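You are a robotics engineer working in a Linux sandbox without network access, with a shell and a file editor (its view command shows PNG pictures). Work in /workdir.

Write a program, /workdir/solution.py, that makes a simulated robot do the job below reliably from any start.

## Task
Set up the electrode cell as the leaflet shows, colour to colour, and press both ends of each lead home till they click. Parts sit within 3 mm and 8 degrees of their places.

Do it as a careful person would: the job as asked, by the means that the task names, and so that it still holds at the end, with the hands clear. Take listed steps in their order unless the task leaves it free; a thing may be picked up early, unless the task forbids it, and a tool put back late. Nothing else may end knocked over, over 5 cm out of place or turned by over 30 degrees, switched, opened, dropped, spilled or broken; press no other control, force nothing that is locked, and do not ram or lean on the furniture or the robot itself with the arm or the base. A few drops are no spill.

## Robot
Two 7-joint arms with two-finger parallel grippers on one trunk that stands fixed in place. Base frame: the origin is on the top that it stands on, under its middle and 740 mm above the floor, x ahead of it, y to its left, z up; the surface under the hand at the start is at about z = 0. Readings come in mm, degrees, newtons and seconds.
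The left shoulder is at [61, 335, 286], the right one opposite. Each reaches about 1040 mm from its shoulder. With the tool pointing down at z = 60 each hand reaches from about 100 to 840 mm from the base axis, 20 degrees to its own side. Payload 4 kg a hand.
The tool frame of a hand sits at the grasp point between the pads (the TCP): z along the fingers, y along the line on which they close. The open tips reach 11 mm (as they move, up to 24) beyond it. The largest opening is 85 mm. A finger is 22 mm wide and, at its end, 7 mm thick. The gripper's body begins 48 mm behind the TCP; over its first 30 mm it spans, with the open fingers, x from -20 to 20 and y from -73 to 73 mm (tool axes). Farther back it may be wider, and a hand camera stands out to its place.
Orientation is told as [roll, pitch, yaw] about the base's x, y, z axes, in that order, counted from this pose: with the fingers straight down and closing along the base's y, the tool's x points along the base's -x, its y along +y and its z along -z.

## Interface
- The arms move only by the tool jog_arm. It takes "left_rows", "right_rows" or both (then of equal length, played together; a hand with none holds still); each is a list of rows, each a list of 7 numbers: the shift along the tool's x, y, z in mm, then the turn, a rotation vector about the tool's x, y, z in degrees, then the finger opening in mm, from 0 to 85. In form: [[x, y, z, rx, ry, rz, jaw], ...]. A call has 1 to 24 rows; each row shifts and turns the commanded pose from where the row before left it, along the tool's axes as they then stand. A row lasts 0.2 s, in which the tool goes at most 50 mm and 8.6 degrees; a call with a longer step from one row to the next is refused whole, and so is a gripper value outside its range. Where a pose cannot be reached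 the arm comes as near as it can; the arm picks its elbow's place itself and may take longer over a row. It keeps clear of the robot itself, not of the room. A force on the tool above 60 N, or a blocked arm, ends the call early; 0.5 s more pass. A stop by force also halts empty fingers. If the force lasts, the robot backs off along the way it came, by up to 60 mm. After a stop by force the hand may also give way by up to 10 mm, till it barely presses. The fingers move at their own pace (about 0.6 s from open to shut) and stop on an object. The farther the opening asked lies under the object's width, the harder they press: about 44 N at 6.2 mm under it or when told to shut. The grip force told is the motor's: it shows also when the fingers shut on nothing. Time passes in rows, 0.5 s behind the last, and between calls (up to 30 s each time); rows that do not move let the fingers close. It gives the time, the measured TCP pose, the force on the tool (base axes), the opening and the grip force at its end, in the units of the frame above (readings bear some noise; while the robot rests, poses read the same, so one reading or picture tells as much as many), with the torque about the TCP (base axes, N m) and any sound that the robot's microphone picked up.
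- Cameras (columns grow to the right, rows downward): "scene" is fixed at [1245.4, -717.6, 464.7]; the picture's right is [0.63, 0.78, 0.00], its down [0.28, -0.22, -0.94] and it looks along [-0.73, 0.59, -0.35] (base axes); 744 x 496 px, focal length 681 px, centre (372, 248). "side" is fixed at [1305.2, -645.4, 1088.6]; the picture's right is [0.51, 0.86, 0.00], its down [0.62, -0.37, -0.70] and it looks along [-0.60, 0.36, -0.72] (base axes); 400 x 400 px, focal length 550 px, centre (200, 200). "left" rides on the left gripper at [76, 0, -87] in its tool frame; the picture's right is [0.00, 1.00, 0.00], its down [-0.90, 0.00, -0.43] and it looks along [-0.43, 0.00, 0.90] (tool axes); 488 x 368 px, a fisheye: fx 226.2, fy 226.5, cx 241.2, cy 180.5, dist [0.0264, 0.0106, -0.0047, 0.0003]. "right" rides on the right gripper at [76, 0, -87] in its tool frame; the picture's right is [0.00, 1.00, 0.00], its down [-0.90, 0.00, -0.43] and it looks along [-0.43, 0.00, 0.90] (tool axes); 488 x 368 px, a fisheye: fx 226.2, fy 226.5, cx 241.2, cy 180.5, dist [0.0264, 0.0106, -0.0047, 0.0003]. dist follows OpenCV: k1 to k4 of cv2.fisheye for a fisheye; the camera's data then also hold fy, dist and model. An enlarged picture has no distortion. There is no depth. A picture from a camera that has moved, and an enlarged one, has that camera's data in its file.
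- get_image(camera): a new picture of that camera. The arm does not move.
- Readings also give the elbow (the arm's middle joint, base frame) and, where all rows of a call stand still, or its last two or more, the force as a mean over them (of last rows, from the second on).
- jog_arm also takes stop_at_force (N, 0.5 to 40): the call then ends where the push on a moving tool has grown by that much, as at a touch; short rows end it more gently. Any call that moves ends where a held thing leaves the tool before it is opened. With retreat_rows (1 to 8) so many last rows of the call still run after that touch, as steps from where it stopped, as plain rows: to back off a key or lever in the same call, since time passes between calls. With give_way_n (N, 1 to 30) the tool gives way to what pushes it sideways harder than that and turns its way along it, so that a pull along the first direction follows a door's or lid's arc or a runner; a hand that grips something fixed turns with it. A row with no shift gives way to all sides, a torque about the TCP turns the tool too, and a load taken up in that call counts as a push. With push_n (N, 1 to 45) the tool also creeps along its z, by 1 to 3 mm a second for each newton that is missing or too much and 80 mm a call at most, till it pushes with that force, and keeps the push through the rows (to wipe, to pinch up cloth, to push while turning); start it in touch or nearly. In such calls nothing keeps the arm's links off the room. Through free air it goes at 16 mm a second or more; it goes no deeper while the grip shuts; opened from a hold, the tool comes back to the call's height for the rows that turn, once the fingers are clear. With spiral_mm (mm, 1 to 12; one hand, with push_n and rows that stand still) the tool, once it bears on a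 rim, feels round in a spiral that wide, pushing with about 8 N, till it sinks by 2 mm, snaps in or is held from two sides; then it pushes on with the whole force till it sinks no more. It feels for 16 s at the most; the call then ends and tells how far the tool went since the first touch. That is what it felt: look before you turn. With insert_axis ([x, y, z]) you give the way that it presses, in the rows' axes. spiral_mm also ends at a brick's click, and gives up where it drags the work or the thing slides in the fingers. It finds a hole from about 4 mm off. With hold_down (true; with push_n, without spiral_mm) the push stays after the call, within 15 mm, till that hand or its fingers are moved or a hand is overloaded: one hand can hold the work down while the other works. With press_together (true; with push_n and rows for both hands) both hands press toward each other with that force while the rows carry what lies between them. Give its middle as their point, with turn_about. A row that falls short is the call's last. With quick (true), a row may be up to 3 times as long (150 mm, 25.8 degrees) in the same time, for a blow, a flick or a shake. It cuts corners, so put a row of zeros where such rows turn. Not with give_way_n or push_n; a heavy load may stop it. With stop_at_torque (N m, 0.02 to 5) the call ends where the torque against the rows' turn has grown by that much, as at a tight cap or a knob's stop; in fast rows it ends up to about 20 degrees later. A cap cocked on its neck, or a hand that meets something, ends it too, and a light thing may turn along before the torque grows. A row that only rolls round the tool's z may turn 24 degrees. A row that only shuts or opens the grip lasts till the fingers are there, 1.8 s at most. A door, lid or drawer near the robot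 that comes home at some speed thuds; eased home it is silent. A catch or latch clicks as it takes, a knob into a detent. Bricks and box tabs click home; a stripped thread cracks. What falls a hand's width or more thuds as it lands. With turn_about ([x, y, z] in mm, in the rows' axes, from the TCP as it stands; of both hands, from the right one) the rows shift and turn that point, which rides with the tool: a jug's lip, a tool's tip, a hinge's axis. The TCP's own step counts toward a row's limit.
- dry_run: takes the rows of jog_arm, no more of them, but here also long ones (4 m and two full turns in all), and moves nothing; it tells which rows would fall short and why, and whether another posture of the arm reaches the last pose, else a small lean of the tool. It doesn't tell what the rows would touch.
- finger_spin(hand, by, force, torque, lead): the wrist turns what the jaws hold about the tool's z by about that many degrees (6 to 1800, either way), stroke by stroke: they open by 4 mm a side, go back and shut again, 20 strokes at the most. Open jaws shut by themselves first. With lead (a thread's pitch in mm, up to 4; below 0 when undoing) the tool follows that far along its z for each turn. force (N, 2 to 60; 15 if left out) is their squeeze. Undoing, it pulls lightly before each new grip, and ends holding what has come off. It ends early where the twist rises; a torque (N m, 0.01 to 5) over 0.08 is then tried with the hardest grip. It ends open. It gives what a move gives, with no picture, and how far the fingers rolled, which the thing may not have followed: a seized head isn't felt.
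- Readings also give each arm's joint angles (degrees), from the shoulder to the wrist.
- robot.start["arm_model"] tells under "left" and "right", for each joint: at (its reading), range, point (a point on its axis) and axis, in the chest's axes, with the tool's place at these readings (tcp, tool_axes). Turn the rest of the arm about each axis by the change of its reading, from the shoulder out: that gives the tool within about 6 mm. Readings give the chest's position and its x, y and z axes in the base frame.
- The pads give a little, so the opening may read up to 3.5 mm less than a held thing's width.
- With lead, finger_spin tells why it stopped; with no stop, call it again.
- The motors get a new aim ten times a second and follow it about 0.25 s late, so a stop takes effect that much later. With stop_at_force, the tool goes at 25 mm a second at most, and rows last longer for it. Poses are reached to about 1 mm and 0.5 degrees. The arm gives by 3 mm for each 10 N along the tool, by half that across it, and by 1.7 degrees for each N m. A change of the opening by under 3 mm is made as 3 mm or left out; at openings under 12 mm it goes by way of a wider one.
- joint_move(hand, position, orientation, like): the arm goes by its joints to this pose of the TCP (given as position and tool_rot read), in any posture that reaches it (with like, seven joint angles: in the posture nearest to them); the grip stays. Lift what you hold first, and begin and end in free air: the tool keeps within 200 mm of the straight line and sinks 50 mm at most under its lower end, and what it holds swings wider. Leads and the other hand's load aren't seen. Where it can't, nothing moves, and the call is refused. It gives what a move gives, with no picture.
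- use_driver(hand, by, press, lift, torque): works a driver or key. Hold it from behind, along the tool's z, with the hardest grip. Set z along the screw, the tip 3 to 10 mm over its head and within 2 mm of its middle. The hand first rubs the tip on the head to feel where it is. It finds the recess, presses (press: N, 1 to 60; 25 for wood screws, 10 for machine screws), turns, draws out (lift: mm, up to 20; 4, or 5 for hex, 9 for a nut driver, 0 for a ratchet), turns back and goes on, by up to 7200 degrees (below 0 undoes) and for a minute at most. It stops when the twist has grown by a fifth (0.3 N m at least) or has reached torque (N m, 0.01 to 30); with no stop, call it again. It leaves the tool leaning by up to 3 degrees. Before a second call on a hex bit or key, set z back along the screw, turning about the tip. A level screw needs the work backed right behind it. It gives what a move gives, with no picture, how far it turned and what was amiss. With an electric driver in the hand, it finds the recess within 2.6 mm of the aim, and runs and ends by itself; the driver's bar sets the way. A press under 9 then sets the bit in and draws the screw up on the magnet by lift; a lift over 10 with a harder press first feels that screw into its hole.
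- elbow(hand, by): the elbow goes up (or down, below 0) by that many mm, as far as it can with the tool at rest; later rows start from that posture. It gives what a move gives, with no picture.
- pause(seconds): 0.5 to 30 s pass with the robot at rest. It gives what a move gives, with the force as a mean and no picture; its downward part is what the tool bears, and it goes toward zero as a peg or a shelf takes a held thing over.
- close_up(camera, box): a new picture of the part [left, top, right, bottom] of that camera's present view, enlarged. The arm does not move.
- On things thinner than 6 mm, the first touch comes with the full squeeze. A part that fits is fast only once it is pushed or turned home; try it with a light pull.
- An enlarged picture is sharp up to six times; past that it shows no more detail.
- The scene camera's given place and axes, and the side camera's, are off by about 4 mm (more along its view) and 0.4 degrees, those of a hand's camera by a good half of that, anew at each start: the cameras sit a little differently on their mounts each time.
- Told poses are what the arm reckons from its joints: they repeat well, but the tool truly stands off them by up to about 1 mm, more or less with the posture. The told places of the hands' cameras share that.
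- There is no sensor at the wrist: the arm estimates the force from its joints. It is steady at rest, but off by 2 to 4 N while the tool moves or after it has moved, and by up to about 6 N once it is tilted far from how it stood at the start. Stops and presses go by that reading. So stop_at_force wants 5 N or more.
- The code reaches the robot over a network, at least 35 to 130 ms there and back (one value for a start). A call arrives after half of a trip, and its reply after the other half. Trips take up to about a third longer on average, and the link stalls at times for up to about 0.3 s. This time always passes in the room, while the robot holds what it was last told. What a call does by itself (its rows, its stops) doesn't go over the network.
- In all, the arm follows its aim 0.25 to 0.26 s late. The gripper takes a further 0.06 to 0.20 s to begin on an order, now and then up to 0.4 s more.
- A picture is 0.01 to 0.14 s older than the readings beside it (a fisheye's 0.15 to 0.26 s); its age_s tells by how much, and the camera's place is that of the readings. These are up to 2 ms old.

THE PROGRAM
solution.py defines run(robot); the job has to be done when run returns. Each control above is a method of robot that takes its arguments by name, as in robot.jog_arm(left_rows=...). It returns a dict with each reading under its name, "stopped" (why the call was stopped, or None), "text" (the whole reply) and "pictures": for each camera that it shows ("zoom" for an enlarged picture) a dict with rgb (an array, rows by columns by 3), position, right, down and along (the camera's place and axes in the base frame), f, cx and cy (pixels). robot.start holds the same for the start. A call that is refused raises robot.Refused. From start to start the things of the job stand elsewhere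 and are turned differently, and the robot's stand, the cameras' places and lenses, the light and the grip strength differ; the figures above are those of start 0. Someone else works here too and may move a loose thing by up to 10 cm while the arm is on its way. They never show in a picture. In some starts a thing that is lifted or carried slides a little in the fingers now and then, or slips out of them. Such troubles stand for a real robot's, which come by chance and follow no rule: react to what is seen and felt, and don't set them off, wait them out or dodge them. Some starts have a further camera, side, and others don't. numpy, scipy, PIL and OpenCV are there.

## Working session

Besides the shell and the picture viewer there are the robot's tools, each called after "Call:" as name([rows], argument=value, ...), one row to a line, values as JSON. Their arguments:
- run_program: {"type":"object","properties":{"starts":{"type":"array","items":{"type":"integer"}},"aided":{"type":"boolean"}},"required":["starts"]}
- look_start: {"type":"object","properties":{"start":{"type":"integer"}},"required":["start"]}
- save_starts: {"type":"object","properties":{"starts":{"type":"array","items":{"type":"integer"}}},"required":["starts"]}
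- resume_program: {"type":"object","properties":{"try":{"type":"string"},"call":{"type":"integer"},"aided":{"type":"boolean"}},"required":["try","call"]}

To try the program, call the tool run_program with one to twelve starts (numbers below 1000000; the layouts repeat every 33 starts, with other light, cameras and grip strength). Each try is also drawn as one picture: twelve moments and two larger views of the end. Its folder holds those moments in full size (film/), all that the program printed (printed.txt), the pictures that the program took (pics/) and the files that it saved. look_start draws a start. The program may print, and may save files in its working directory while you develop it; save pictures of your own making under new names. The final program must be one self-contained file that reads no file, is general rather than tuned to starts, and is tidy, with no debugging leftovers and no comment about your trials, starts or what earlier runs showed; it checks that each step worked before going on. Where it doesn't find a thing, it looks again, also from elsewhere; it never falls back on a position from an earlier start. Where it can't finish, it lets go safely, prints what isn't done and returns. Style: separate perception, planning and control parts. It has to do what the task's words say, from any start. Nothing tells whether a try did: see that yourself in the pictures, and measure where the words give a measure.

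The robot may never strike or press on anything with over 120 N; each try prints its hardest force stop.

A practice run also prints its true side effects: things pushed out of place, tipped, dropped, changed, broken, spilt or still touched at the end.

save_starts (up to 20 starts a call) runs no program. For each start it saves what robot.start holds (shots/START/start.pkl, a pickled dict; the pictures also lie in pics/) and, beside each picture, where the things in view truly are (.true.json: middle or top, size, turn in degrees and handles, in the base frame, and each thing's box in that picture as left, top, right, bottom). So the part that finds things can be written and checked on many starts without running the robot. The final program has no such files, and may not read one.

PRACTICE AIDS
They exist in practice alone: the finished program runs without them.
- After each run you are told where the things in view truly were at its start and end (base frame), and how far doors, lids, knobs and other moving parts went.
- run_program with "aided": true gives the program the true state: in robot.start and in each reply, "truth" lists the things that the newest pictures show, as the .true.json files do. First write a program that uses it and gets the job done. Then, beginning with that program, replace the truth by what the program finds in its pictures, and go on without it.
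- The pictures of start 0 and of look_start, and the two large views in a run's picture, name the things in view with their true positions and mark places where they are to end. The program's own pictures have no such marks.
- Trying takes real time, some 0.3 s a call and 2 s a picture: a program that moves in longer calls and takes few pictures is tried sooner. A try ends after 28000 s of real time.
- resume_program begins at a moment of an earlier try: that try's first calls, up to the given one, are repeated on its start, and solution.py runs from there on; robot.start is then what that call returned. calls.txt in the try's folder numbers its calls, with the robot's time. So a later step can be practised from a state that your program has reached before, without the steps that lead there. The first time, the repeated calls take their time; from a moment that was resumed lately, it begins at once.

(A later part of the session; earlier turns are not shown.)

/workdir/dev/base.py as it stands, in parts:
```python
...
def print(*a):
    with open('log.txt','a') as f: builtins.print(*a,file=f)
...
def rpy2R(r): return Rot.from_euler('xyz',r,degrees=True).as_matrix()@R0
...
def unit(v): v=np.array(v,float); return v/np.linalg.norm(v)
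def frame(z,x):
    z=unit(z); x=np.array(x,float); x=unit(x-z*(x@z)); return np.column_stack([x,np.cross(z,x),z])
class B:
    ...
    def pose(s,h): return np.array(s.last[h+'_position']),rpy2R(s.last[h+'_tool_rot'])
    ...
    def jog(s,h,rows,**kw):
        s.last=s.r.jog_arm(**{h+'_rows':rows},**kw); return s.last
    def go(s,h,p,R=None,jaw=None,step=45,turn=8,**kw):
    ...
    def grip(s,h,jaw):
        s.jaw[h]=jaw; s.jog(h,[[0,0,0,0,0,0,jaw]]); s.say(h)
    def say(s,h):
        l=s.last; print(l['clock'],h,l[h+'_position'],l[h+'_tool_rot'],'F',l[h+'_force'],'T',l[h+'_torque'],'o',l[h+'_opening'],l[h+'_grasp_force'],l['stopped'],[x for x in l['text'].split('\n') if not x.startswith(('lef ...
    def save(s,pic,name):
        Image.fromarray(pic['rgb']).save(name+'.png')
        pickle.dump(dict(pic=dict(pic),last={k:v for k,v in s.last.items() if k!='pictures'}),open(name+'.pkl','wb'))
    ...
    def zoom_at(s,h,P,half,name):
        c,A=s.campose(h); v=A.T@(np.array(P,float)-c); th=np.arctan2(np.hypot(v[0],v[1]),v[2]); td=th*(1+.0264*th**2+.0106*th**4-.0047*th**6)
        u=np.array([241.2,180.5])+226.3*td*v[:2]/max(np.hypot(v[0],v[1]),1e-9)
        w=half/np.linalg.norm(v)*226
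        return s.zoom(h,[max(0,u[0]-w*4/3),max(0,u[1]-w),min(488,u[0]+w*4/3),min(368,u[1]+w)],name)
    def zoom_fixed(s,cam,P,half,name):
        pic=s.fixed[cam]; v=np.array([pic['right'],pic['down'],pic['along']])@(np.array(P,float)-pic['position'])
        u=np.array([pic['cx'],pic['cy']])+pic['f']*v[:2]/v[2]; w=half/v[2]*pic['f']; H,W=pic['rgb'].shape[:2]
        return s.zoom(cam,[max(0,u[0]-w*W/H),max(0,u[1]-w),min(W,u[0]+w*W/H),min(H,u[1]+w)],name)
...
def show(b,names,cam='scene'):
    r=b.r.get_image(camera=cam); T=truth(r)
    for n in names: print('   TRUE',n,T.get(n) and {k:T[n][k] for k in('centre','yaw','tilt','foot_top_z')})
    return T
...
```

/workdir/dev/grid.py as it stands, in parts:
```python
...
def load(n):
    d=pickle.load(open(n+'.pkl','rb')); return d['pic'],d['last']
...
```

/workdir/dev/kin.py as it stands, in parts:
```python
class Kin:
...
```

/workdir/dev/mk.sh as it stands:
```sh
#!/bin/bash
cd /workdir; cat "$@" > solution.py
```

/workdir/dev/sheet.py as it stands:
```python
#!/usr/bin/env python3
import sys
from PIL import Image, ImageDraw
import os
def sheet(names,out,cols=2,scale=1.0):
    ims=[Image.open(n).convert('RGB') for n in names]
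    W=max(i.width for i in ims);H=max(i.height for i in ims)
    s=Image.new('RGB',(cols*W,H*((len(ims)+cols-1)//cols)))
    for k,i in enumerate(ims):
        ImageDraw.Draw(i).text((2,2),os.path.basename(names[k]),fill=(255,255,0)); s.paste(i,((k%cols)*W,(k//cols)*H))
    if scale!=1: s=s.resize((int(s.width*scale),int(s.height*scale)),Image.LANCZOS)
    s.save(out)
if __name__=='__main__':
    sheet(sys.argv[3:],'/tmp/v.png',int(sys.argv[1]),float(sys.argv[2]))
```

```bash
cd /workdir; cut -c1-330 runs/012_start0/log.txt; python3 dev/sheet.py 4 0.9 runs/012_start0/{at,grip,held,over,over2,in1,in2,in3}.png
```

```text
158.2 right [442.2, -130.7, 219.8] [-0.3, 0.0, -134.8] F [0.7, 0.3, -4.0] T [0.04, 0.28, 0.09] o 25.7 0.1 None []
JM 0.0 [  13.   28.    0.   88.    9.   69. -123.] [ -13.    6.    2.   -8.    9.    7. -140.] 8.0
166.2 right [509.9, -270.6, 217.4] [0.0, 9.7, 73.9] F [2.5, -2.7, -2.7] T [0.3, 0.44, 0.02] o 25.7 0.1 None []
167.4 right [510.2, -271.5, 126.8] [0.1, 10.2, 73.9] F [1.0, -0.5, -2.9] T [0.05, 0.27, -0.01] o 25.7 0.1 None []
168.4 right [509.7, -270.7, 66.9] [0.1, 10.1, 74.0] F [-0.2, -2.3, -2.1] T [0.34, 0.08, 0.01] o 25.7 0.0 None []
171.0 right [509.6, -271.4, 26.8] [0.1, 10.1, 74.0] F [1.0, -1.0, -1.0] T [0.2, 0.27, -0.16] o 25.7 0.0 None []
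172.3 right [509.7, -271.4, 27.1] [0.1, 10.1, 73.9] F [1.0, -0.9, -0.8] T [0.21, 0.25, -0.15] o 14.9 36.5 None []
174.3 right [508.0, -270.8, 227.8] [-0.3, 9.9, 74.0] F [1.3, -1.7, -2.8] T [0.13, 0.32, -0.1] o 14.9 36.7 None []
   TRUE red connector {'centre': [507.0, -263.0, 208.0], 'yaw': 164.0, 'tilt': 90, 'foot_top_z': [200.0, 215.0]}
[ 0.         10.         73.97589034] [  0.         -80.         120.96375653]
JM 0.0 [-11.  61.  -0.  70. -52. 113. -38.] [-28.  35.  -4. -18. -59.  42.  84.] 7.7
182.0 right [498.6, -188.8, 231.0] [-0.8, -80.0, 121.6] F [0.5, 0.6, -0.5] T [-0.14, -0.01, -0.05] o 14.9 37.1 None []
183.4 right [477.5, -147.5, 181.6] [0.8, -79.9, 120.1] F [0.5, -0.4, 0.3] T [-0.25, -0.09, -0.21] o 14.9 36.6 None []
184.3 right [479.7, -148.8, 154.8] [-1.0, -80.1, 122.0] F [0.8, -0.1, -1.9] T [-0.03, 0.25, 0.03] o 14.9 36.8 None []
185.1 right [478.0, -147.5, 155.8] [-0.6, -80.1, 121.6] F [1.4, 0.0, -1.0] T [-0.04, 0.14, 0.12] o 14.9 37.0 None []
186.0 right [478.9, -148.5, 154.8] [2.1, -79.9, 119.0] F [-0.1, 0.0, -0.4] T [-0.21, 0.07, -0.11] o 14.9 37.1 None []
186.8 right [478.1, -147.7, 155.6] [-0.7, -80.1, 121.7] F [1.7, 0.0, 0.2] T [-0.22, 0.08, 0.11] o 14.9 37.1 None []
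   TRUE red connector {'centre': [465.0, -132.0, 162.0], 'yaw': -149.0, 'tilt': 1, 'foot_top_z': [152.0, 173.0]}
   TRUE red electrode {'centre': [468.0, -132.0, 106.0], 'yaw': -45.0, 'tilt': 0, 'foot_top_z': [65.0, 147.0]}
189.1 right [478.3, -148.4, 148.2] [-0.6, -80.0, 121.6] F [1.3, -1.4, -0.7] T [-0.04, 0.03, -0.1] o 14.9 37.1 stopped in row 1 (right hand): the force on the tool changed by as much as was asked; the commanded pose now lies on the row's line, as far along as the tool got ["stopped in row 1 (right hand): the force on the tool cha
   TRUE red connector {'centre': [465.0, -133.0, 155.0], 'yaw': -149.0, 'tilt': 1, 'foot_top_z': [144.0, 166.0]}
   TRUE red electrode {'centre': [468.0, -132.0, 108.0], 'yaw': -45.0, 'tilt': 1, 'foot_top_z': [67.0, 149.0]}
191.3 right [479.3, -147.9, 139.8] [-3.6, -81.1, 124.8] F [-1.3, -2.6, 22.8] T [0.3, 0.23, -0.26] o 14.9 36.9 None ['heard: snap']
   TRUE red connector {'centre': [466.0, -132.0, 147.0], 'yaw': -149.0, 'tilt': 0, 'foot_top_z': [136.0, 158.0]}
   TRUE red electrode {'centre': [468.0, -132.0, 106.0], 'yaw': -44.0, 'tilt': 1, 'foot_top_z': [65.0, 147.0]}
192.9 right [478.9, -147.5, 140.0] [1.7, -80.1, 119.0] F [0.9, -2.7, 21.5] T [0.02, 0.08, -0.13] o 14.9 36.8 None []
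195.3 right [478.7, -147.4, 140.2] [1.8, -80.2, 119.0] F [0.4, 0.1, 1.8] T [-0.36, -0.17, -0.13] o 20.8 0.0 None []
196.4 right [503.2, -191.2, 139.6] [3.2, -78.7, 117.6] F [-0.3, 0.8, 0.9] T [-0.37, -0.15, -0.21] o 20.8 0.0 None []
   TRUE red connector {'centre': [465.0, -133.0, 147.0], 'yaw': -150.0, 'tilt': 0, 'foot_top_z': [137.0, 158.0]}
   TRUE red electrode {'centre': [468.0, -131.0, 106.0], 'yaw': -45.0, 'tilt': 0, 'foot_top_z': [65.0, 147.0]}
   TRUE red plug {'centre': [612.0, -197.0, 6.0], 'yaw': 125.0, 'tilt': 90, 'foot_top_z': [-2.0, 14.0]}
   TRUE glass cell {'centre': [455.0, -118.0, 65.0], 'yaw': 178.0, 'tilt': 0, 'foot_top_z': [35.0, 95.0]}
   TRUE cell lid {'centre': [455.0, -106.0, 98.0], 'yaw': -1.0, 'tilt': 0, 'foot_top_z': [87.0, 109.0]}
```

View /tmp/v.png

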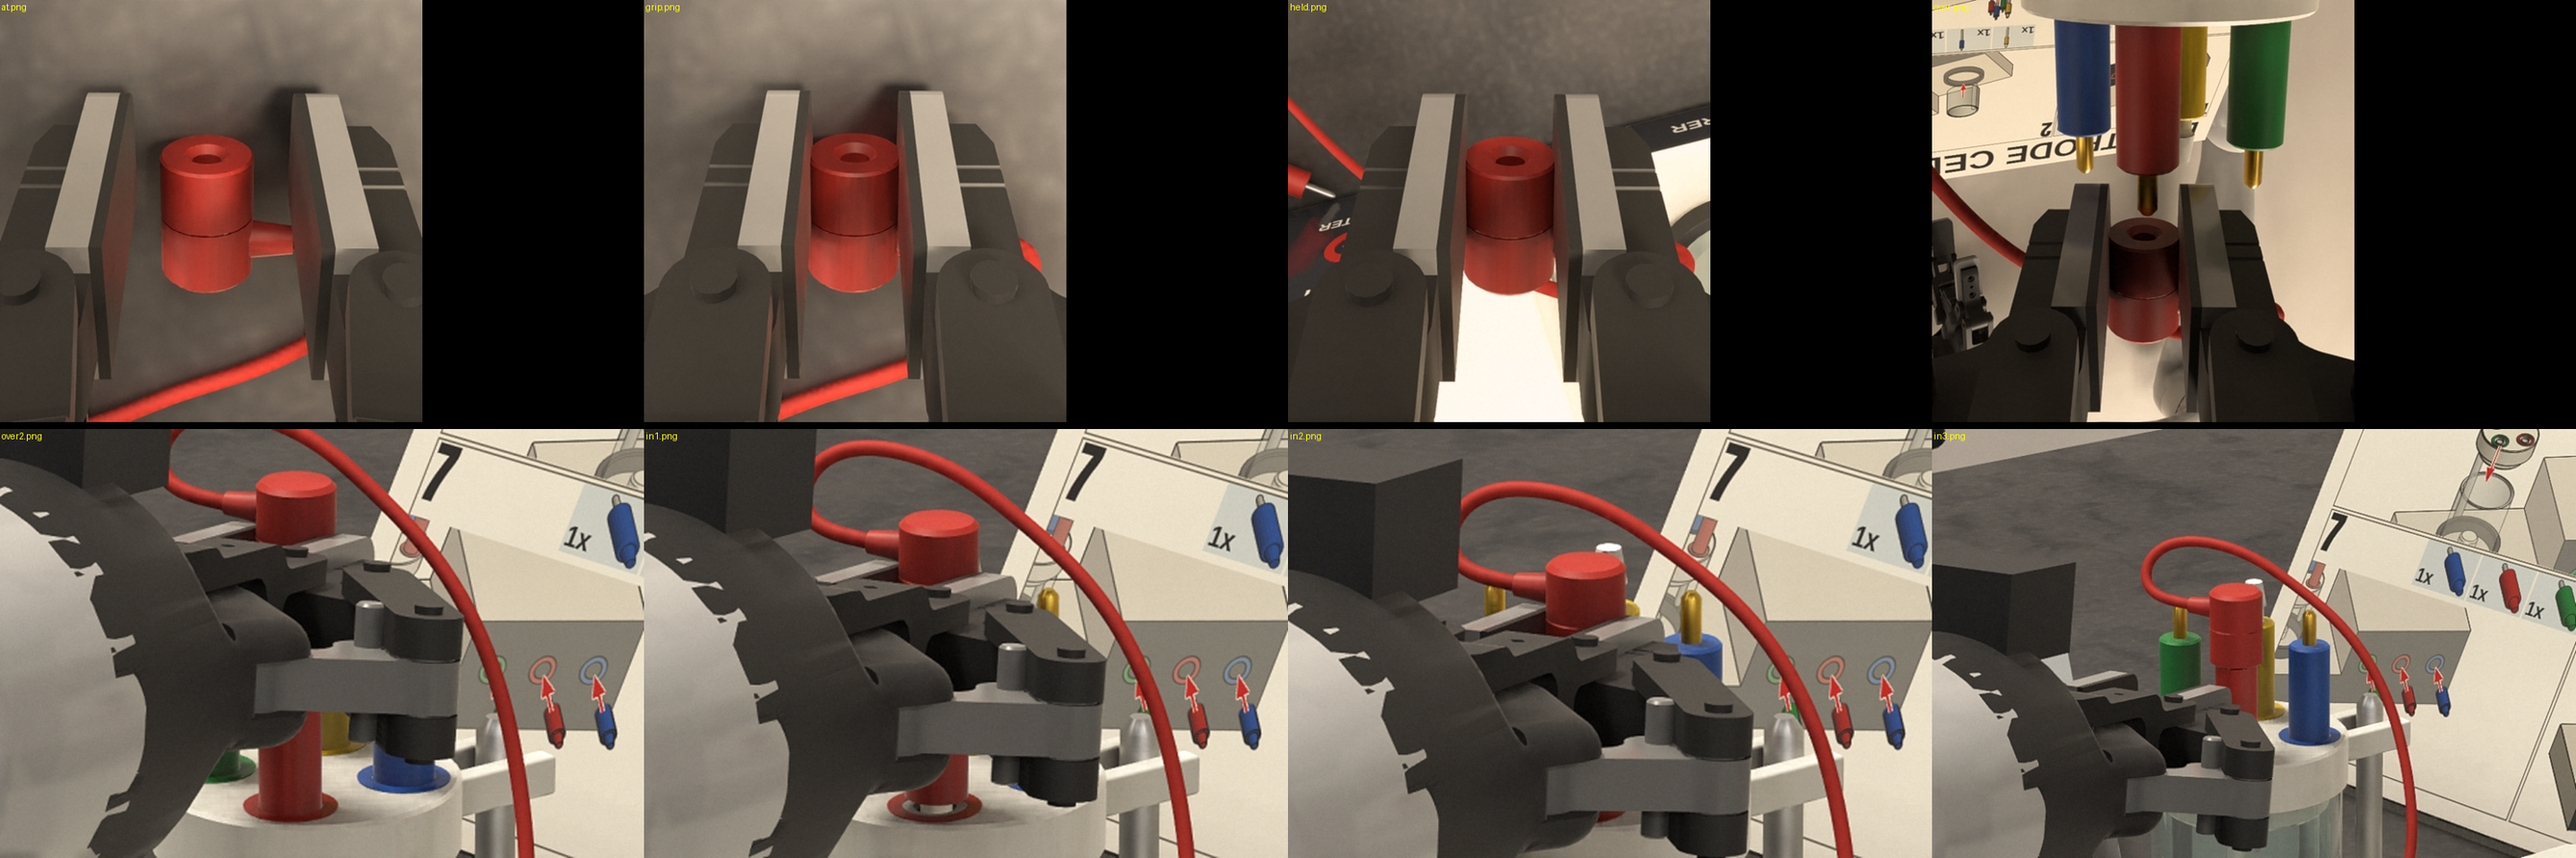

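```bash
cd /workdir; ls runs/012_start0/film; tail -5 runs/012_start0/calls.txt; python3 -c "
from PIL import Image
im=Image.open('runs/012_start0/film.png'); print(im.size); w,h=im.size; im.crop((0,int(h*.55),w,h)).save('/tmp/v.png')"
```

```text
00_155s.png
01_157s.png
02_166s.png
03_175s.png
04_175s.png
05_182s.png
06_188s.png
07_189s.png
08_191s.png
09_197s.png
10_197s.png
11_197s.png
156 195.3 s jog_arm
157 196.4 s jog_arm
158 196.5 s get_image
159 196.7 s close_up
160 197.1 s get_image
(1280, 1000)
```

View /tmp/v.png

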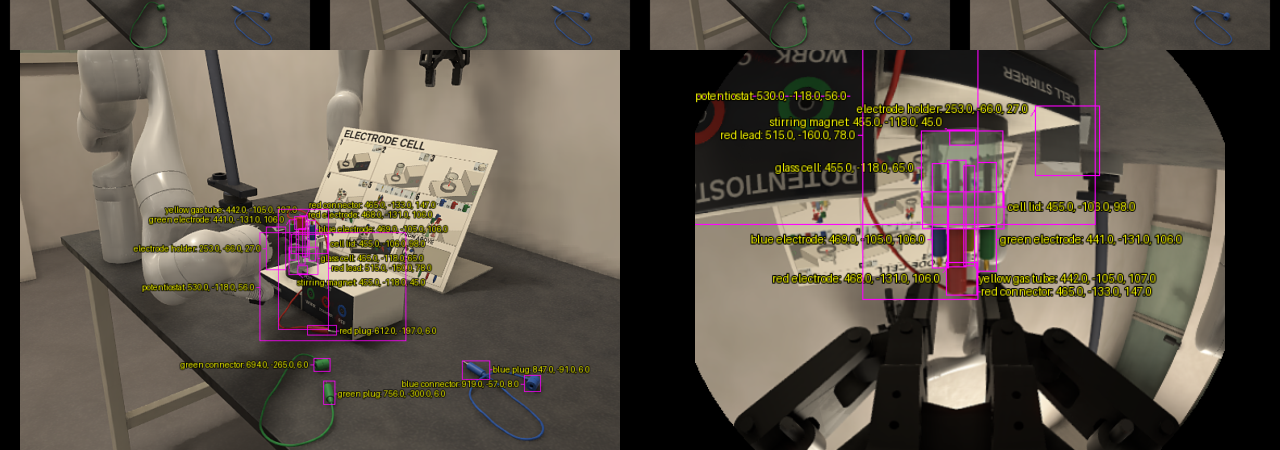

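```bash
cd /workdir; cat > dev/e9.py <<'EOF'
def run(robot):
    b=B(robot); h='right'; 
    b.last=robot.pause(seconds=.5)
    b.fixed={'scene':robot.get_image(camera='scene')['pictures']['scene']}
    m=pickle.load(open('/workdir/shots/0/start.pkl','rb'))
    K=Kin(m['arm_model'][h],np.array(m['chest position']))
    up=np.array([0,0,1.]); d=unit([.839,-.545,0]); c=np.array([756,-300,6.])
    Rg=frame(-up,-d); pg=c-d*5+up*(24.4-5)
    b.grip(h,24); b.go(h,[500,-250,220],rpy2R([0,0,-60])); b.go(h,pg+[0,0,120],Rg); b.go(h,pg+[0,0,50],Rg); b.zoom_at(h,c,35,'pre')
    b.go(h,pg,Rg,stop_at_force=6); b.zoom_at(h,c,35,'at'); b.grip(h,4); b.zoom_at(h,c,35,'grip')
    b.go(h,pg+[0,0,60],Rg); show(b,['green plug'])
    e=np.array([0,1.,0]); Rp=frame(-up,-e); S=np.array([558,-178,46.5]); pp=S-e*(25.5+5)+up*19.4   # tip at face
    b.go(h,pp-e*90+[0,0,20],Rp); b.zoom_at(h,S,50,'far'); b.go(h,pp-e*4,Rp); b.zoom_at(h,S-e*15,30,'over'); b.zoom_fixed('scene',S,40,'over2'); show(b,['green plug'])
    b.go(h,pp+e*20,Rp,stop_at_force=6); show(b,['green plug','potentiostat']); b.zoom_fixed('scene',S,40,'in1')
    b.go(h,pp+e*22,Rp,stop_at_force=25); show(b,['green plug','potentiostat']); b.zoom_fixed('scene',S,40,'in2'); b.zoom_at(h,S-e*15,30,'in2h')
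    b.go(h,b.pose(h)[0]-e*5,Rp,stop_at_force=30); show(b,['green plug','potentiostat'])
    b.go(h,b.pose(h)[0]-e*3,Rp,stop_at_force=30); show(b,['green plug','potentiostat'])
    b.go(h,b.pose(h)[0]-e*3,Rp,stop_at_force=30); show(b,['green plug','potentiostat'])
    b.go(h,b.pose(h)[0]-e*3,Rp,stop_at_force=30); show(b,['green plug','potentiostat'])
    b.go(h,b.pose(h)[0]-e*3,Rp,stop_at_force=30); show(b,['green plug','potentiostat'])
    b.go(h,b.pose(h)[0]-e*10,Rp,stop_at_force=30); show(b,['green plug','potentiostat'])
    for dx in (2.5,):
        b.go(h,pp-e*6+[dx,0,0],Rp); b.go(h,pp+e*20+[dx,0,0],Rp,stop_at_force=6); show(b,['green plug','potentiostat']); b.go(h,pp+e*20+[dx,0,0],Rp,stop_at_force=20); show(b,['green plug','potentiostat'])
    b.grip(h,20); b.go(h,b.pose(h)[0]+[0,0,60],Rp); show(b,['green plug','potentiostat']); b.zoom_fixed('scene',S,60,'in3')
EOF
dev/mk.sh dev/base.py dev/kin.py dev/e9.py
```

```text
(no output)
```

Call:
resume_program(try="009_start0", call=121, aided=true)

```text
start 0: the program ran to its end; ended at 190 s after 47 calls; force stops 0; side effects: none; picture: runs/013_start0/film.png
truly, at the start (base frame, mm): glass cell middle [675.0, -281.0, 30.0], turned 177.0 degrees; stirring magnet middle [312.0, -171.0, 6.0], turned -155.0 degrees; cell lid middle [380.0, -289.0, 11.0], turned 134.0 degrees; green electrode middle [270.0, -76.0, 51.0], turned -32.0 degrees; red electrode middle [202.0, -34.0, 51.0], turned -32.0 degrees; blue electrode middle [304.0, -97.0, 51.0], turned -32.0 degrees; yellow gas tube middle [236.0, -55.0, 52.0], turned -32.0 degrees; green connector middle [736.0, -252.0, 9.0], turned 146.0 degrees; green plug middle [756.0, -300.0, 6.0], turned -123.0 degrees; red connector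 middle [509.0, -264.0, 8.0], turned 164.0 degrees; red plug middle [690.0, -210.0, 6.0], turned -94.0 degrees; blue connector middle [919.0, -57.0, 8.0], turned -164.0 degrees; blue plug middle [847.0, -91.0, 6.0], turned 88.0 degrees; leaflet middle [422.0, 162.0, 133.0], turned 5.0 degrees; potentiostat middle [530.0, -118.0, 56.0], turned 0.0 degrees; electrode holder middle [253.0, -65.0, 27.0], turned -32.0 degrees
truly, at the end (base frame, mm): glass cell middle [455.0, -118.0, 65.0], turned 178.0 degrees; stirring magnet middle [455.0, -118.0, 45.0], turned -153.0 degrees; cell lid middle [455.0, -106.0, 98.0], turned -1.0 degrees; green electrode middle [441.0, -132.0, 106.0], turned -110.0 degrees; red electrode middle [468.0, -132.0, 106.0], turned -45.0 degrees; blue electrode middle [468.0, -105.0, 106.0], turned -136.0 degrees; yellow gas tube middle [442.0, -105.0, 107.0], turned -46.0 degrees; green connector middle [734.0, -250.0, 8.0], turned 143.0 degrees; green plug middle [643.0, -293.0, 6.0], turned 125.0 degrees; red connector middle [509.0, -264.0, 8.0], turned 164.0 degrees; red plug middle [690.0, -210.0, 6.0], turned -94.0 degrees; blue connector middle [919.0, -57.0, 8.0], turned -164.0 degrees; blue plug middle [847.0, -91.0, 6.0], turned 88.0 degrees; red lead middle [636.0, -234.0, 2.0]; green lead middle [723.0, -292.0, 3.0]; potentiostat middle [530.0, -118.0, 56.0], turned 0.0 degrees
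```

```bash
cd /workdir; sed 's/stopped in row 1 (right hand): the force on the tool changed by as much as was asked; the commanded pose now lies on the row.s line, as far along as the tool got/STOP/g' runs/013_start0/log.txt | cut -c1-230; python3 dev/sheet.py 4 0.8 runs/013_start0/{pre,grip,far,over,over2,in1,in2h,in3}.png
```

```text
158.2 right [442.2, -130.7, 219.8] [-0.3, 0.0, -134.8] F [0.7, 0.3, -4.0] T [0.04, 0.28, 0.09] o 23.6 0.1 None []
160.8 right [499.6, -250.2, 221.1] [-0.2, -0.2, -59.9] F [1.0, -1.2, -2.3] T [0.16, 0.28, -0.03] o 23.6 0.1 None []
162.9 right [751.6, -297.8, 144.9] [0.1, -0.1, -33.1] F [1.5, -0.7, -1.4] T [0.01, 0.24, 0.13] o 23.6 0.1 None []
164.0 right [752.2, -298.0, 76.7] [-0.1, 0.0, -33.2] F [0.6, 0.4, -0.3] T [0.06, 0.17, -0.1] o 23.6 0.1 None []
167.0 right [751.0, -297.1, 24.0] [-0.1, 0.0, -33.2] F [2.1, -0.8, -3.1] T [0.1, 0.38, 0.1] o 23.6 0.0 None []
168.6 right [751.2, -297.0, 24.5] [-0.1, 0.0, -33.2] F [2.2, -0.9, -2.9] T [0.12, 0.4, 0.1] o 12.1 30.8 None []
169.9 right [751.5, -297.7, 84.9] [0.3, 0.2, -32.7] F [1.0, 0.4, -4.4] T [-0.04, 0.12, 0.02] o 12.1 31.1 None []
   TRUE green plug {'centre': [757.0, -300.0, 67.0], 'yaw': -149.0, 'tilt': 91, 'foot_top_z': [61.0, 74.0]}
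173.4 right [630.1, -298.4, 85.5] [0.1, 0.3, 44.1] F [-0.6, -2.1, -2.7] T [0.37, -0.06, -0.09] o 12.1 31.2 None ['right hand out of reach, approached as far as the arm can: row 11 (row 11: joint 7 at its end (1 is at the shoulder)
174.5 right [628.6, -298.4, 84.6] [0.1, 0.3, 44.6] F [1.2, -1.8, -2.6] T [0.31, 0.24, 0.05] o 12.1 30.9 None ['right hand out of reach, approached as far as the arm can: row 1 (row 1: joint 7 at its end (1 is at the shoulder); sho
   TRUE green plug {'centre': [633.0, -294.0, 66.0], 'yaw': -74.0, 'tilt': 91, 'foot_top_z': [59.0, 72.0]}
176.2 right [627.9, -297.8, 84.6] [0.1, 0.2, 44.6] F [1.9, -1.0, -3.0] T [0.2, 0.42, -0.05] o 12.1 30.6 None ['right hand out of reach, approached as far as the arm can: row 1 (row 1: joint 7 at its end (1 is at the shoulder); sho
   TRUE green plug {'centre': [632.0, -293.0, 66.0], 'yaw': -73.0, 'tilt': 91, 'foot_top_z': [59.0, 72.0]}
   TRUE potentiostat {'centre': [530.0, -118.0, 56.0], 'yaw': 0.0, 'tilt': 0, 'foot_top_z': [0.0, 111.0]}
177.5 right [626.2, -298.0, 84.0] [0.1, 0.2, 45.1] F [0.7, -1.0, -1.9] T [0.26, 0.17, 0.0] o 12.1 30.8 None ['right hand out of reach, approached as far as the arm can: row 1 (row 1: joint 7 at its end (1 is at the shoulder); shor
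   TRUE green plug {'centre': [630.0, -293.0, 66.0], 'yaw': -73.0, 'tilt': 91, 'foot_top_z': [59.0, 72.0]}
   TRUE potentiostat {'centre': [530.0, -118.0, 56.0], 'yaw': 0.0, 'tilt': 0, 'foot_top_z': [0.0, 111.0]}
179.2 right [626.2, -297.7, 84.0] [0.1, 0.2, 45.1] F [0.9, -1.0, -1.9] T [0.26, 0.17, -0.01] o 12.1 30.6 None ['right hand out of reach, approached as far as the arm can: row 1 (row 1: joint 7 at its end (1 is at the shoulder); sh
   TRUE green plug {'centre': [630.0, -293.0, 66.0], 'yaw': -73.0, 'tilt': 91, 'foot_top_z': [59.0, 72.0]}
   TRUE potentiostat {'centre': [530.0, -118.0, 56.0], 'yaw': 0.0, 'tilt': 0, 'foot_top_z': [0.0, 111.0]}
180.2 right [626.2, -297.8, 84.0] [0.1, 0.2, 45.1] F [0.7, -1.2, -1.8] T [0.27, 0.16, -0.01] o 12.1 31.2 None ['right hand out of reach, approached as far as the arm can: row 1 (row 1: joint 7 at its end (1 is at the shoulder); sh
   TRUE green plug {'centre': [630.0, -293.0, 66.0], 'yaw': -73.0, 'tilt': 91, 'foot_top_z': [59.0, 72.0]}
   TRUE potentiostat {'centre': [530.0, -118.0, 56.0], 'yaw': 0.0, 'tilt': 0, 'foot_top_z': [0.0, 111.0]}
181.2 right [626.2, -297.8, 84.0] [0.1, 0.2, 45.1] F [0.8, -1.1, -1.8] T [0.27, 0.15, -0.01] o 12.1 31.2 None ['right hand out of reach, approached as far as the arm can: row 1 (row 1: joint 7 at its end (1 is at the shoulder); sh
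   TRUE green plug {'centre': [630.0, -293.0, 66.0], 'yaw': -73.0, 'tilt': 91, 'foot_top_z': [59.0, 72.0]}
   TRUE potentiostat {'centre': [530.0, -118.0, 56.0], 'yaw': 0.0, 'tilt': 0, 'foot_top_z': [0.0, 111.0]}
182.2 right [626.2, -297.8, 84.0] [0.1, 0.2, 45.1] F [0.8, -1.0, -1.9] T [0.26, 0.18, 0.0] o 12.1 30.0 None ['right hand out of reach, approached as far as the arm can: row 1 (row 1: joint 7 at its end (1 is at the shoulder); shor
   TRUE green plug {'centre': [630.0, -293.0, 66.0], 'yaw': -73.0, 'tilt': 91, 'foot_top_z': [59.0, 72.0]}
   TRUE potentiostat {'centre': [530.0, -118.0, 56.0], 'yaw': 0.0, 'tilt': 0, 'foot_top_z': [0.0, 111.0]}
183.2 right [626.2, -297.8, 84.0] [0.1, 0.2, 45.1] F [0.8, -1.0, -1.9] T [0.26, 0.19, 0.0] o 12.1 31.0 None ['right hand out of reach, approached as far as the arm can: row 1 (row 1: joint 7 at its end (1 is at the shoulder); shor
   TRUE green plug {'centre': [630.0, -293.0, 66.0], 'yaw': -73.0, 'tilt': 91, 'foot_top_z': [59.0, 72.0]}
   TRUE potentiostat {'centre': [530.0, -118.0, 56.0], 'yaw': 0.0, 'tilt': 0, 'foot_top_z': [0.0, 111.0]}
184.2 right [626.2, -297.8, 84.0] [0.1, 0.2, 45.1] F [0.9, -1.1, -1.8] T [0.26, 0.16, -0.01] o 12.1 31.3 None ['right hand out of reach, approached as far as the arm can: row 1 (row 1: joint 7 at its end (1 is at the shoulder); sh
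   TRUE green plug {'centre': [630.0, -293.0, 66.0], 'yaw': -73.0, 'tilt': 91, 'foot_top_z': [59.0, 72.0]}
   TRUE potentiostat {'centre': [530.0, -118.0, 56.0], 'yaw': 0.0, 'tilt': 0, 'foot_top_z': [0.0, 111.0]}
185.2 right [625.6, -297.0, 83.1] [0.1, 0.2, 45.1] F [-0.6, -1.5, -1.6] T [0.32, -0.08, 0.02] o 12.1 30.9 None ['right hand out of reach, approached as far as the arm can: row 1 (row 1: joint 7 at its end (1 is at the shoulder); s
186.1 right [624.0, -297.1, 83.0] [0.2, 0.2, 45.1] F [-0.4, -1.1, -1.3] T [0.17, -0.02, -0.02] o 12.1 30.7 None ['right hand out of reach, approached as far as the arm can: row 1 (row 1: joint 7 at its end (1 is at the shoulder); 
   TRUE green plug {'centre': [628.0, -292.0, 64.0], 'yaw': -73.0, 'tilt': 91, 'foot_top_z': [58.0, 71.0]}
   TRUE potentiostat {'centre': [530.0, -118.0, 56.0], 'yaw': 0.0, 'tilt': 0, 'foot_top_z': [0.0, 111.0]}
187.1 right [623.4, -296.7, 81.7] [0.1, 0.3, 45.6] F [-1.0, -1.1, -1.2] T [0.25, 0.01, 0.01] o 12.1 30.8 None ['right hand out of reach, approached as far as the arm can: row 1 (row 1: joint 7 at its end (1 is at the shoulder); sh
   TRUE green plug {'centre': [627.0, -292.0, 63.0], 'yaw': -73.0, 'tilt': 91, 'foot_top_z': [57.0, 70.0]}
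   TRUE potentiostat {'centre': [530.0, -118.0, 56.0], 'yaw': 0.0, 'tilt': 0, 'foot_top_z': [0.0, 111.0]}
188.3 right [623.5, -296.7, 81.7] [0.2, 0.2, 45.6] F [-1.1, -1.0, -1.2] T [0.23, 0.0, 0.0] o 20.5 0.0 None []
189.2 right [623.5, -296.6, 81.7] [0.2, 0.2, 45.6] F [-1.1, -1.0, -1.2] T [0.21, 0.0, 0.0] o 20.5 0.0 None ['right hand out of reach, approached as far as the arm can: row 1 (row 1: joint 7 at its end (1 is at the shoulder); short
   TRUE green plug {'centre': [643.0, -293.0, 6.0], 'yaw': 125.0, 'tilt': 90, 'foot_top_z': [0.0, 12.0]}
   TRUE potentiostat {'centre': [530.0, -118.0, 56.0], 'yaw': 0.0, 'tilt': 0, 'foot_top_z': [0.0, 111.0]}
```

View /tmp/v.png

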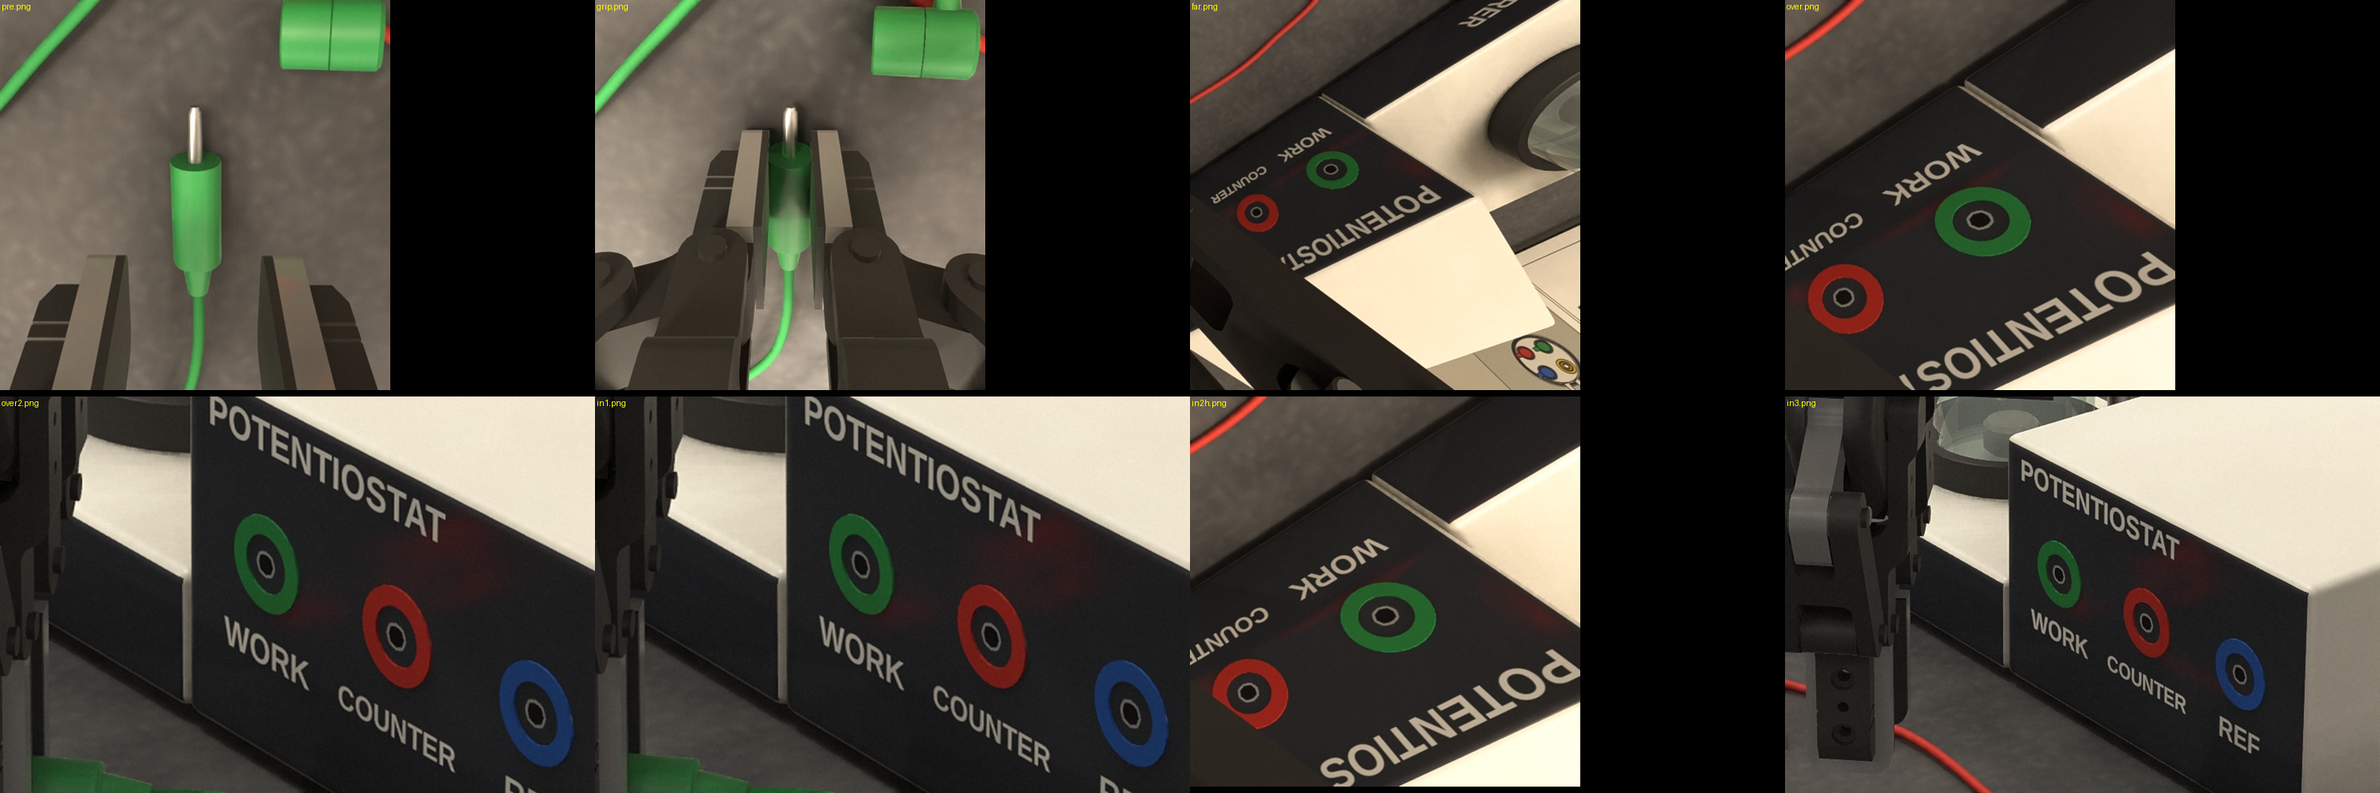

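```bash
cd /workdir; sed -i "s/d=unit(\[.839,-.545,0\])/d=unit([-.839,.545,0])/; s/Rg=frame(-up,-d)/Rg=frame(-up,d)/; s/Rp=frame(-up,-e)/Rp=frame(-up,e)/; s/b.zoom_at(h,S,50,'far'); //; s/b.zoom_at(h,S-e\*15,30,'over'); //; s/; b.zoom_at(h,S-e\*15,30,'in2h')//" dev/e9.py
python3 - <<'EOF'
s=open('/workdir/dev/base.py').read()
a=s.index("        l=s.last; print(l['clock']"); b=s.index("\n",a)
s=s[:a]+"        l=s.last; print(l['clock'],l[h+'_position'],'F',l[h+'_force'],'o',l[h+'_opening'],'STOP' if l['stopped'] else '',[x[:90] for x in l['text'].split('\\n') if not x.startswith(('left_','right_','chest','clock','right joints','left joints','stopped'))])"+s[b:]
s=s.replace("print('   TRUE',n,T.get(n) and {k:T[n][k] for k in('centre','yaw','tilt','foot_top_z')})","print('   TRUE',n,T.get(n) and [T[n][k] for k in('centre','yaw','tilt')])")
open('/workdir/dev/base.py','w').write(s)
EOF
dev/mk.sh dev/base.py dev/kin.py dev/e9.py
```

```text
(no output)
```

Call:
resume_program(try="009_start0", call=121, aided=true)

```text
start 0: the program ran to its end; ended at 191 s after 44 calls; force stops 0; side effects: none; picture: runs/014_start0/film.png
truly, at the start (base frame, mm): glass cell middle [675.0, -281.0, 30.0], turned 177.0 degrees; stirring magnet middle [312.0, -171.0, 6.0], turned -155.0 degrees; cell lid middle [380.0, -289.0, 11.0], turned 134.0 degrees; green electrode middle [270.0, -76.0, 51.0], turned -32.0 degrees; red electrode middle [202.0, -34.0, 51.0], turned -32.0 degrees; blue electrode middle [304.0, -97.0, 51.0], turned -32.0 degrees; yellow gas tube middle [236.0, -55.0, 52.0], turned -32.0 degrees; green connector middle [736.0, -252.0, 9.0], turned 146.0 degrees; green plug middle [756.0, -300.0, 6.0], turned -123.0 degrees; red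 connector middle [509.0, -264.0, 8.0], turned 164.0 degrees; red plug middle [690.0, -210.0, 6.0], turned -94.0 degrees; blue connector middle [919.0, -57.0, 8.0], turned -164.0 degrees; blue plug middle [847.0, -91.0, 6.0], turned 88.0 degrees; leaflet middle [422.0, 162.0, 133.0], turned 5.0 degrees; potentiostat middle [530.0, -118.0, 56.0], turned 0.0 degrees; electrode holder middle [253.0, -65.0, 27.0], turned -32.0 degrees
truly, at the end (base frame, mm): glass cell middle [455.0, -118.0, 65.0], turned 178.0 degrees; stirring magnet middle [455.0, -118.0, 45.0], turned -153.0 degrees; cell lid middle [455.0, -106.0, 98.0], turned -1.0 degrees; green electrode middle [441.0, -132.0, 106.0], turned -110.0 degrees; red electrode middle [468.0, -132.0, 106.0], turned -45.0 degrees; blue electrode middle [468.0, -105.0, 106.0], turned -136.0 degrees; yellow gas tube middle [442.0, -105.0, 107.0], turned -46.0 degrees; green connector middle [734.0, -250.0, 7.0], turned 110.0 degrees; green plug middle [563.0, -220.0, 8.0], turned -46.0 degrees; red connector middle [509.0, -264.0, 8.0], turned 164.0 degrees; red plug middle [690.0, -210.0, 6.0], turned -94.0 degrees; blue connector middle [919.0, -57.0, 8.0], turned -164.0 degrees; blue plug middle [847.0, -91.0, 6.0], turned 88.0 degrees; potentiostat middle [530.0, -118.0, 56.0], turned 0.0 degrees; green lead middle [617.0, -260.0, 6.0]; red lead middle [636.0, -234.0, 2.0]
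```

```bash
cd /workdir; cat runs/014_start0/log.txt | grep -v "potentiostat \[\[530.0, -118.0, 56.0\], 0.0" | cut -c1-200; python3 dev/sheet.py 4 0.6 runs/014_start0/{over2,in1,in2,in3}.png
```

```text
158.2 [442.2, -130.7, 219.8] F [0.7, 0.3, -4.0] o 23.6  []
160.8 [499.6, -250.2, 221.1] F [1.0, -1.2, -2.3] o 23.6  []
163.1 [759.8, -304.0, 145.3] F [1.6, -0.6, -2.6] o 23.6  []
164.1 [760.9, -303.1, 75.3] F [1.4, -0.4, -1.5] o 23.6  []
167.1 [760.0, -302.4, 24.9] F [2.1, -1.1, -3.7] o 23.6  []
168.4 [759.9, -302.3, 24.8] F [2.1, -1.0, -3.6] o 12.1  []
169.7 [759.7, -303.2, 85.9] F [1.0, 1.8, -1.7] o 12.1  []
   TRUE green plug [[756.0, -300.0, 67.0], -154.0, 90]
172.1 [557.6, -298.6, 87.0] F [2.0, 0.6, -1.3] o 12.1  []
173.2 [558.5, -212.6, 65.2] F [0.9, -2.6, -2.2] o 12.1  []
   TRUE green plug [[558.0, -208.0, 46.0], 153.0, 90]
175.1 [558.4, -206.7, 65.7] F [0.8, -2.7, -1.8] o 12.1 STOP []
   TRUE green plug [[558.0, -202.0, 47.0], 121.0, 91]
177.2 [558.3, -198.0, 66.4] F [-1.4, -14.8, 1.8] o 12.1  []
   TRUE green plug [[558.0, -193.0, 48.0], 131.0, 91]
178.5 [558.5, -198.2, 66.2] F [1.1, -11.1, 0.1] o 12.1  []
   TRUE green plug [[558.0, -193.0, 48.0], 101.0, 91]
179.5 [558.6, -198.3, 66.0] F [2.0, -6.3, -0.6] o 12.1  []
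   TRUE green plug [[558.0, -193.0, 47.0], 96.0, 91]
180.5 [558.2, -198.3, 66.0] F [2.2, -3.7, -0.2] o 12.1  []
   TRUE green plug [[558.0, -193.0, 47.0], 92.0, 91]
181.6 [558.5, -199.8, 66.0] F [2.9, 0.0, 0.2] o 12.1  []
   TRUE green plug [[558.0, -195.0, 47.0], 116.0, 91]
182.7 [558.5, -202.3, 66.0] F [3.3, 2.6, 0.0] o 12.1  []
   TRUE green plug [[558.0, -197.0, 47.0], 97.0, 91]
183.8 [557.1, -213.9, 65.4] F [2.4, 0.0, -1.7] o 12.1  []
   TRUE green plug [[557.0, -209.0, 47.0], 121.0, 91]
184.8 [561.7, -214.0, 65.9] F [2.9, -0.8, -3.0] o 12.1  []
186.2 [561.3, -207.8, 65.9] F [1.3, -3.3, -2.0] o 12.1 STOP []
   TRUE green plug [[561.0, -203.0, 47.0], 130.0, 91]
188.0 [561.4, -207.8, 65.6] F [-0.4, -2.9, -2.4] o 12.1 STOP []
   TRUE green plug [[561.0, -203.0, 47.0], 117.0, 91]
189.2 [561.3, -207.8, 65.7] F [-0.7, -2.0, -1.9] o 20.5  []
190.2 [560.4, -207.9, 125.7] F [-1.2, -2.4, -1.2] o 20.5  []
   TRUE green plug [[563.0, -220.0, 8.0], -46.0, 85]
```

View /tmp/v.png

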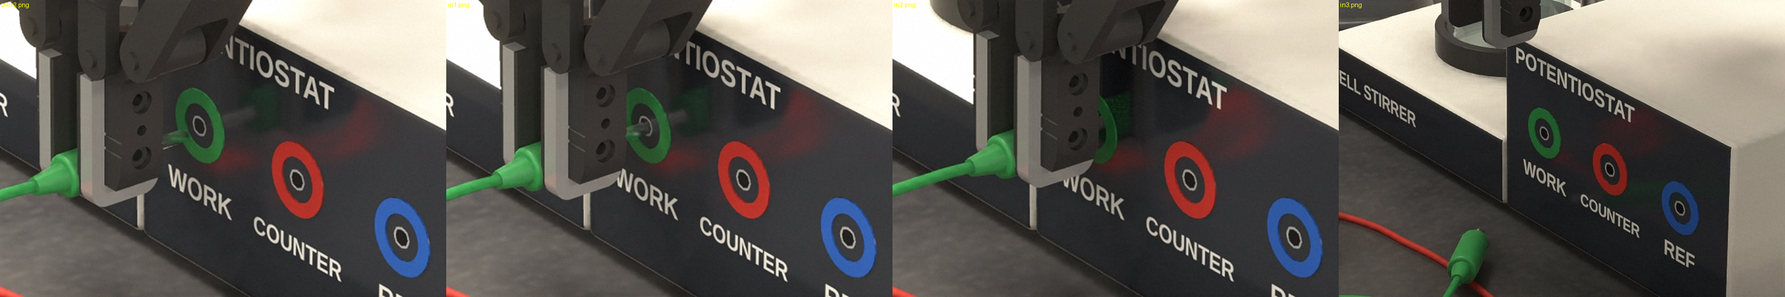

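```bash
cd /workdir; cat > dev/e10.py <<'EOF'
def run(robot):
    b=B(robot); h='right'; 
    b.last=robot.pause(seconds=.5)
    b.fixed={'scene':robot.get_image(camera='scene')['pictures']['scene']}
    up=np.array([0,0,1.]); d=unit([-.839,.545,0]); c=np.array([756,-300,6.])
    Rg=frame(-up,d); pg=c-d*5+up*(24.4-5)
    b.grip(h,24); b.go(h,[500,-250,220],rpy2R([0,0,-60])); b.go(h,pg+[0,0,120],Rg); b.go(h,pg+[0,0,50],Rg)
    b.go(h,pg,Rg,stop_at_force=6); b.grip(h,0)
    b.go(h,pg+[0,0,60],Rg)
    e=np.array([0,1.,0]); Rp=frame(-up,e); S=np.array([558,-178,47]); pp=S-e*(25.5+5)+up*19.4   # tip at face
    b.go(h,pp-e*90+[0,0,20],Rp)
    def say(): print(b.last['text'].split('\n')[-1][:400])
    for dx,dz in ((1.5,0),(0,2),(-3,1.5)):
        o=np.array([dx,0,dz])
        b.go(h,pp-e*6+o,Rp); b.go(h,pp+e*8+o,Rp,stop_at_force=6); show(b,['green plug'])
        try:
            b.jog(h,[[0,0,0,0,0,0,0]]*2,push_n=8 if dx>=0 else 26,spiral_mm=5,insert_axis=[1,0,0]); b.say(h); print([l for l in b.last['text'].split('\n') if not l.startswith(('left','right_','chest'))])
        except Exception as ex: print('refused',ex)
        show(b,['green plug','potentiostat'])
        if dx>=0:
            b.go(h,b.pose(h)[0]-e*25,Rp,stop_at_force=30); show(b,['green plug'])
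    b.zoom_fixed('scene',S,40,'in2')
    b.go(h,b.pose(h)[0]+e*30,Rp,stop_at_force=30); show(b,['green plug','potentiostat'])
    b.go(h,b.pose(h)[0]-e*5,Rp,stop_at_force=6); show(b,['green plug','potentiostat'])
    b.grip(h,20); b.go(h,b.pose(h)[0]+[0,0,60],Rp); show(b,['green plug','potentiostat']); b.zoom_fixed('scene',S,60,'in3')
EOF
dev/mk.sh dev/base.py dev/kin.py dev/e10.py
```

```text
(no output)
```

Call:
resume_program(try="009_start0", call=121, aided=true)

```text
start 0: the program ran to its end; ended at 207 s after 38 calls; force stops 0; side effects: none; picture: runs/015_start0/film.png
truly, at the start (base frame, mm): glass cell middle [675.0, -281.0, 30.0], turned 177.0 degrees; stirring magnet middle [312.0, -171.0, 6.0], turned -155.0 degrees; cell lid middle [380.0, -289.0, 11.0], turned 134.0 degrees; green electrode middle [270.0, -76.0, 51.0], turned -32.0 degrees; red electrode middle [202.0, -34.0, 51.0], turned -32.0 degrees; blue electrode middle [304.0, -97.0, 51.0], turned -32.0 degrees; yellow gas tube middle [236.0, -55.0, 52.0], turned -32.0 degrees; green connector middle [736.0, -252.0, 9.0], turned 146.0 degrees; green plug middle [756.0, -300.0, 6.0], turned -123.0 degrees; red connector middle [509.0, -264.0, 8.0], turned 164.0 degrees; red plug middle [690.0, -210.0, 6.0], turned -94.0 degrees; blue connector middle [919.0, -57.0, 8.0], turned -164.0 degrees; blue plug middle [847.0, -91.0, 6.0], turned 88.0 degrees; leaflet middle [422.0, 162.0, 133.0], turned 5.0 degrees; potentiostat middle [530.0, -118.0, 56.0], turned 0.0 degrees; electrode holder middle [253.0, -65.0, 27.0], turned -32.0 degrees
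truly, at the end (base frame, mm): glass cell middle [455.0, -118.0, 65.0], turned 178.0 degrees; stirring magnet middle [455.0, -118.0, 45.0], turned -153.0 degrees; cell lid middle [455.0, -106.0, 98.0], turned -1.0 degrees; green electrode middle [441.0, -132.0, 106.0], turned -110.0 degrees; red electrode middle [468.0, -132.0, 106.0], turned -45.0 degrees; blue electrode middle [468.0, -105.0, 106.0], turned -136.0 degrees; yellow gas tube middle [442.0, -105.0, 107.0], turned -46.0 degrees; green connector middle [733.0, -251.0, 8.0], turned 145.0 degrees; green plug middle [558.0, -190.0, 48.0], turned -176.0 degrees; red connector middle [509.0, -264.0, 8.0], turned 164.0 degrees; red plug middle [690.0, -210.0, 6.0], turned -94.0 degrees; blue connector middle [919.0, -57.0, 8.0], turned -164.0 degrees; blue plug middle [847.0, -91.0, 6.0], turned 88.0 degrees; potentiostat middle [530.0, -118.0, 56.0], turned 0.0 degrees; green lead middle [591.0, -260.0, 19.0]; red lead middle [636.0, -234.0, 2.0]
```

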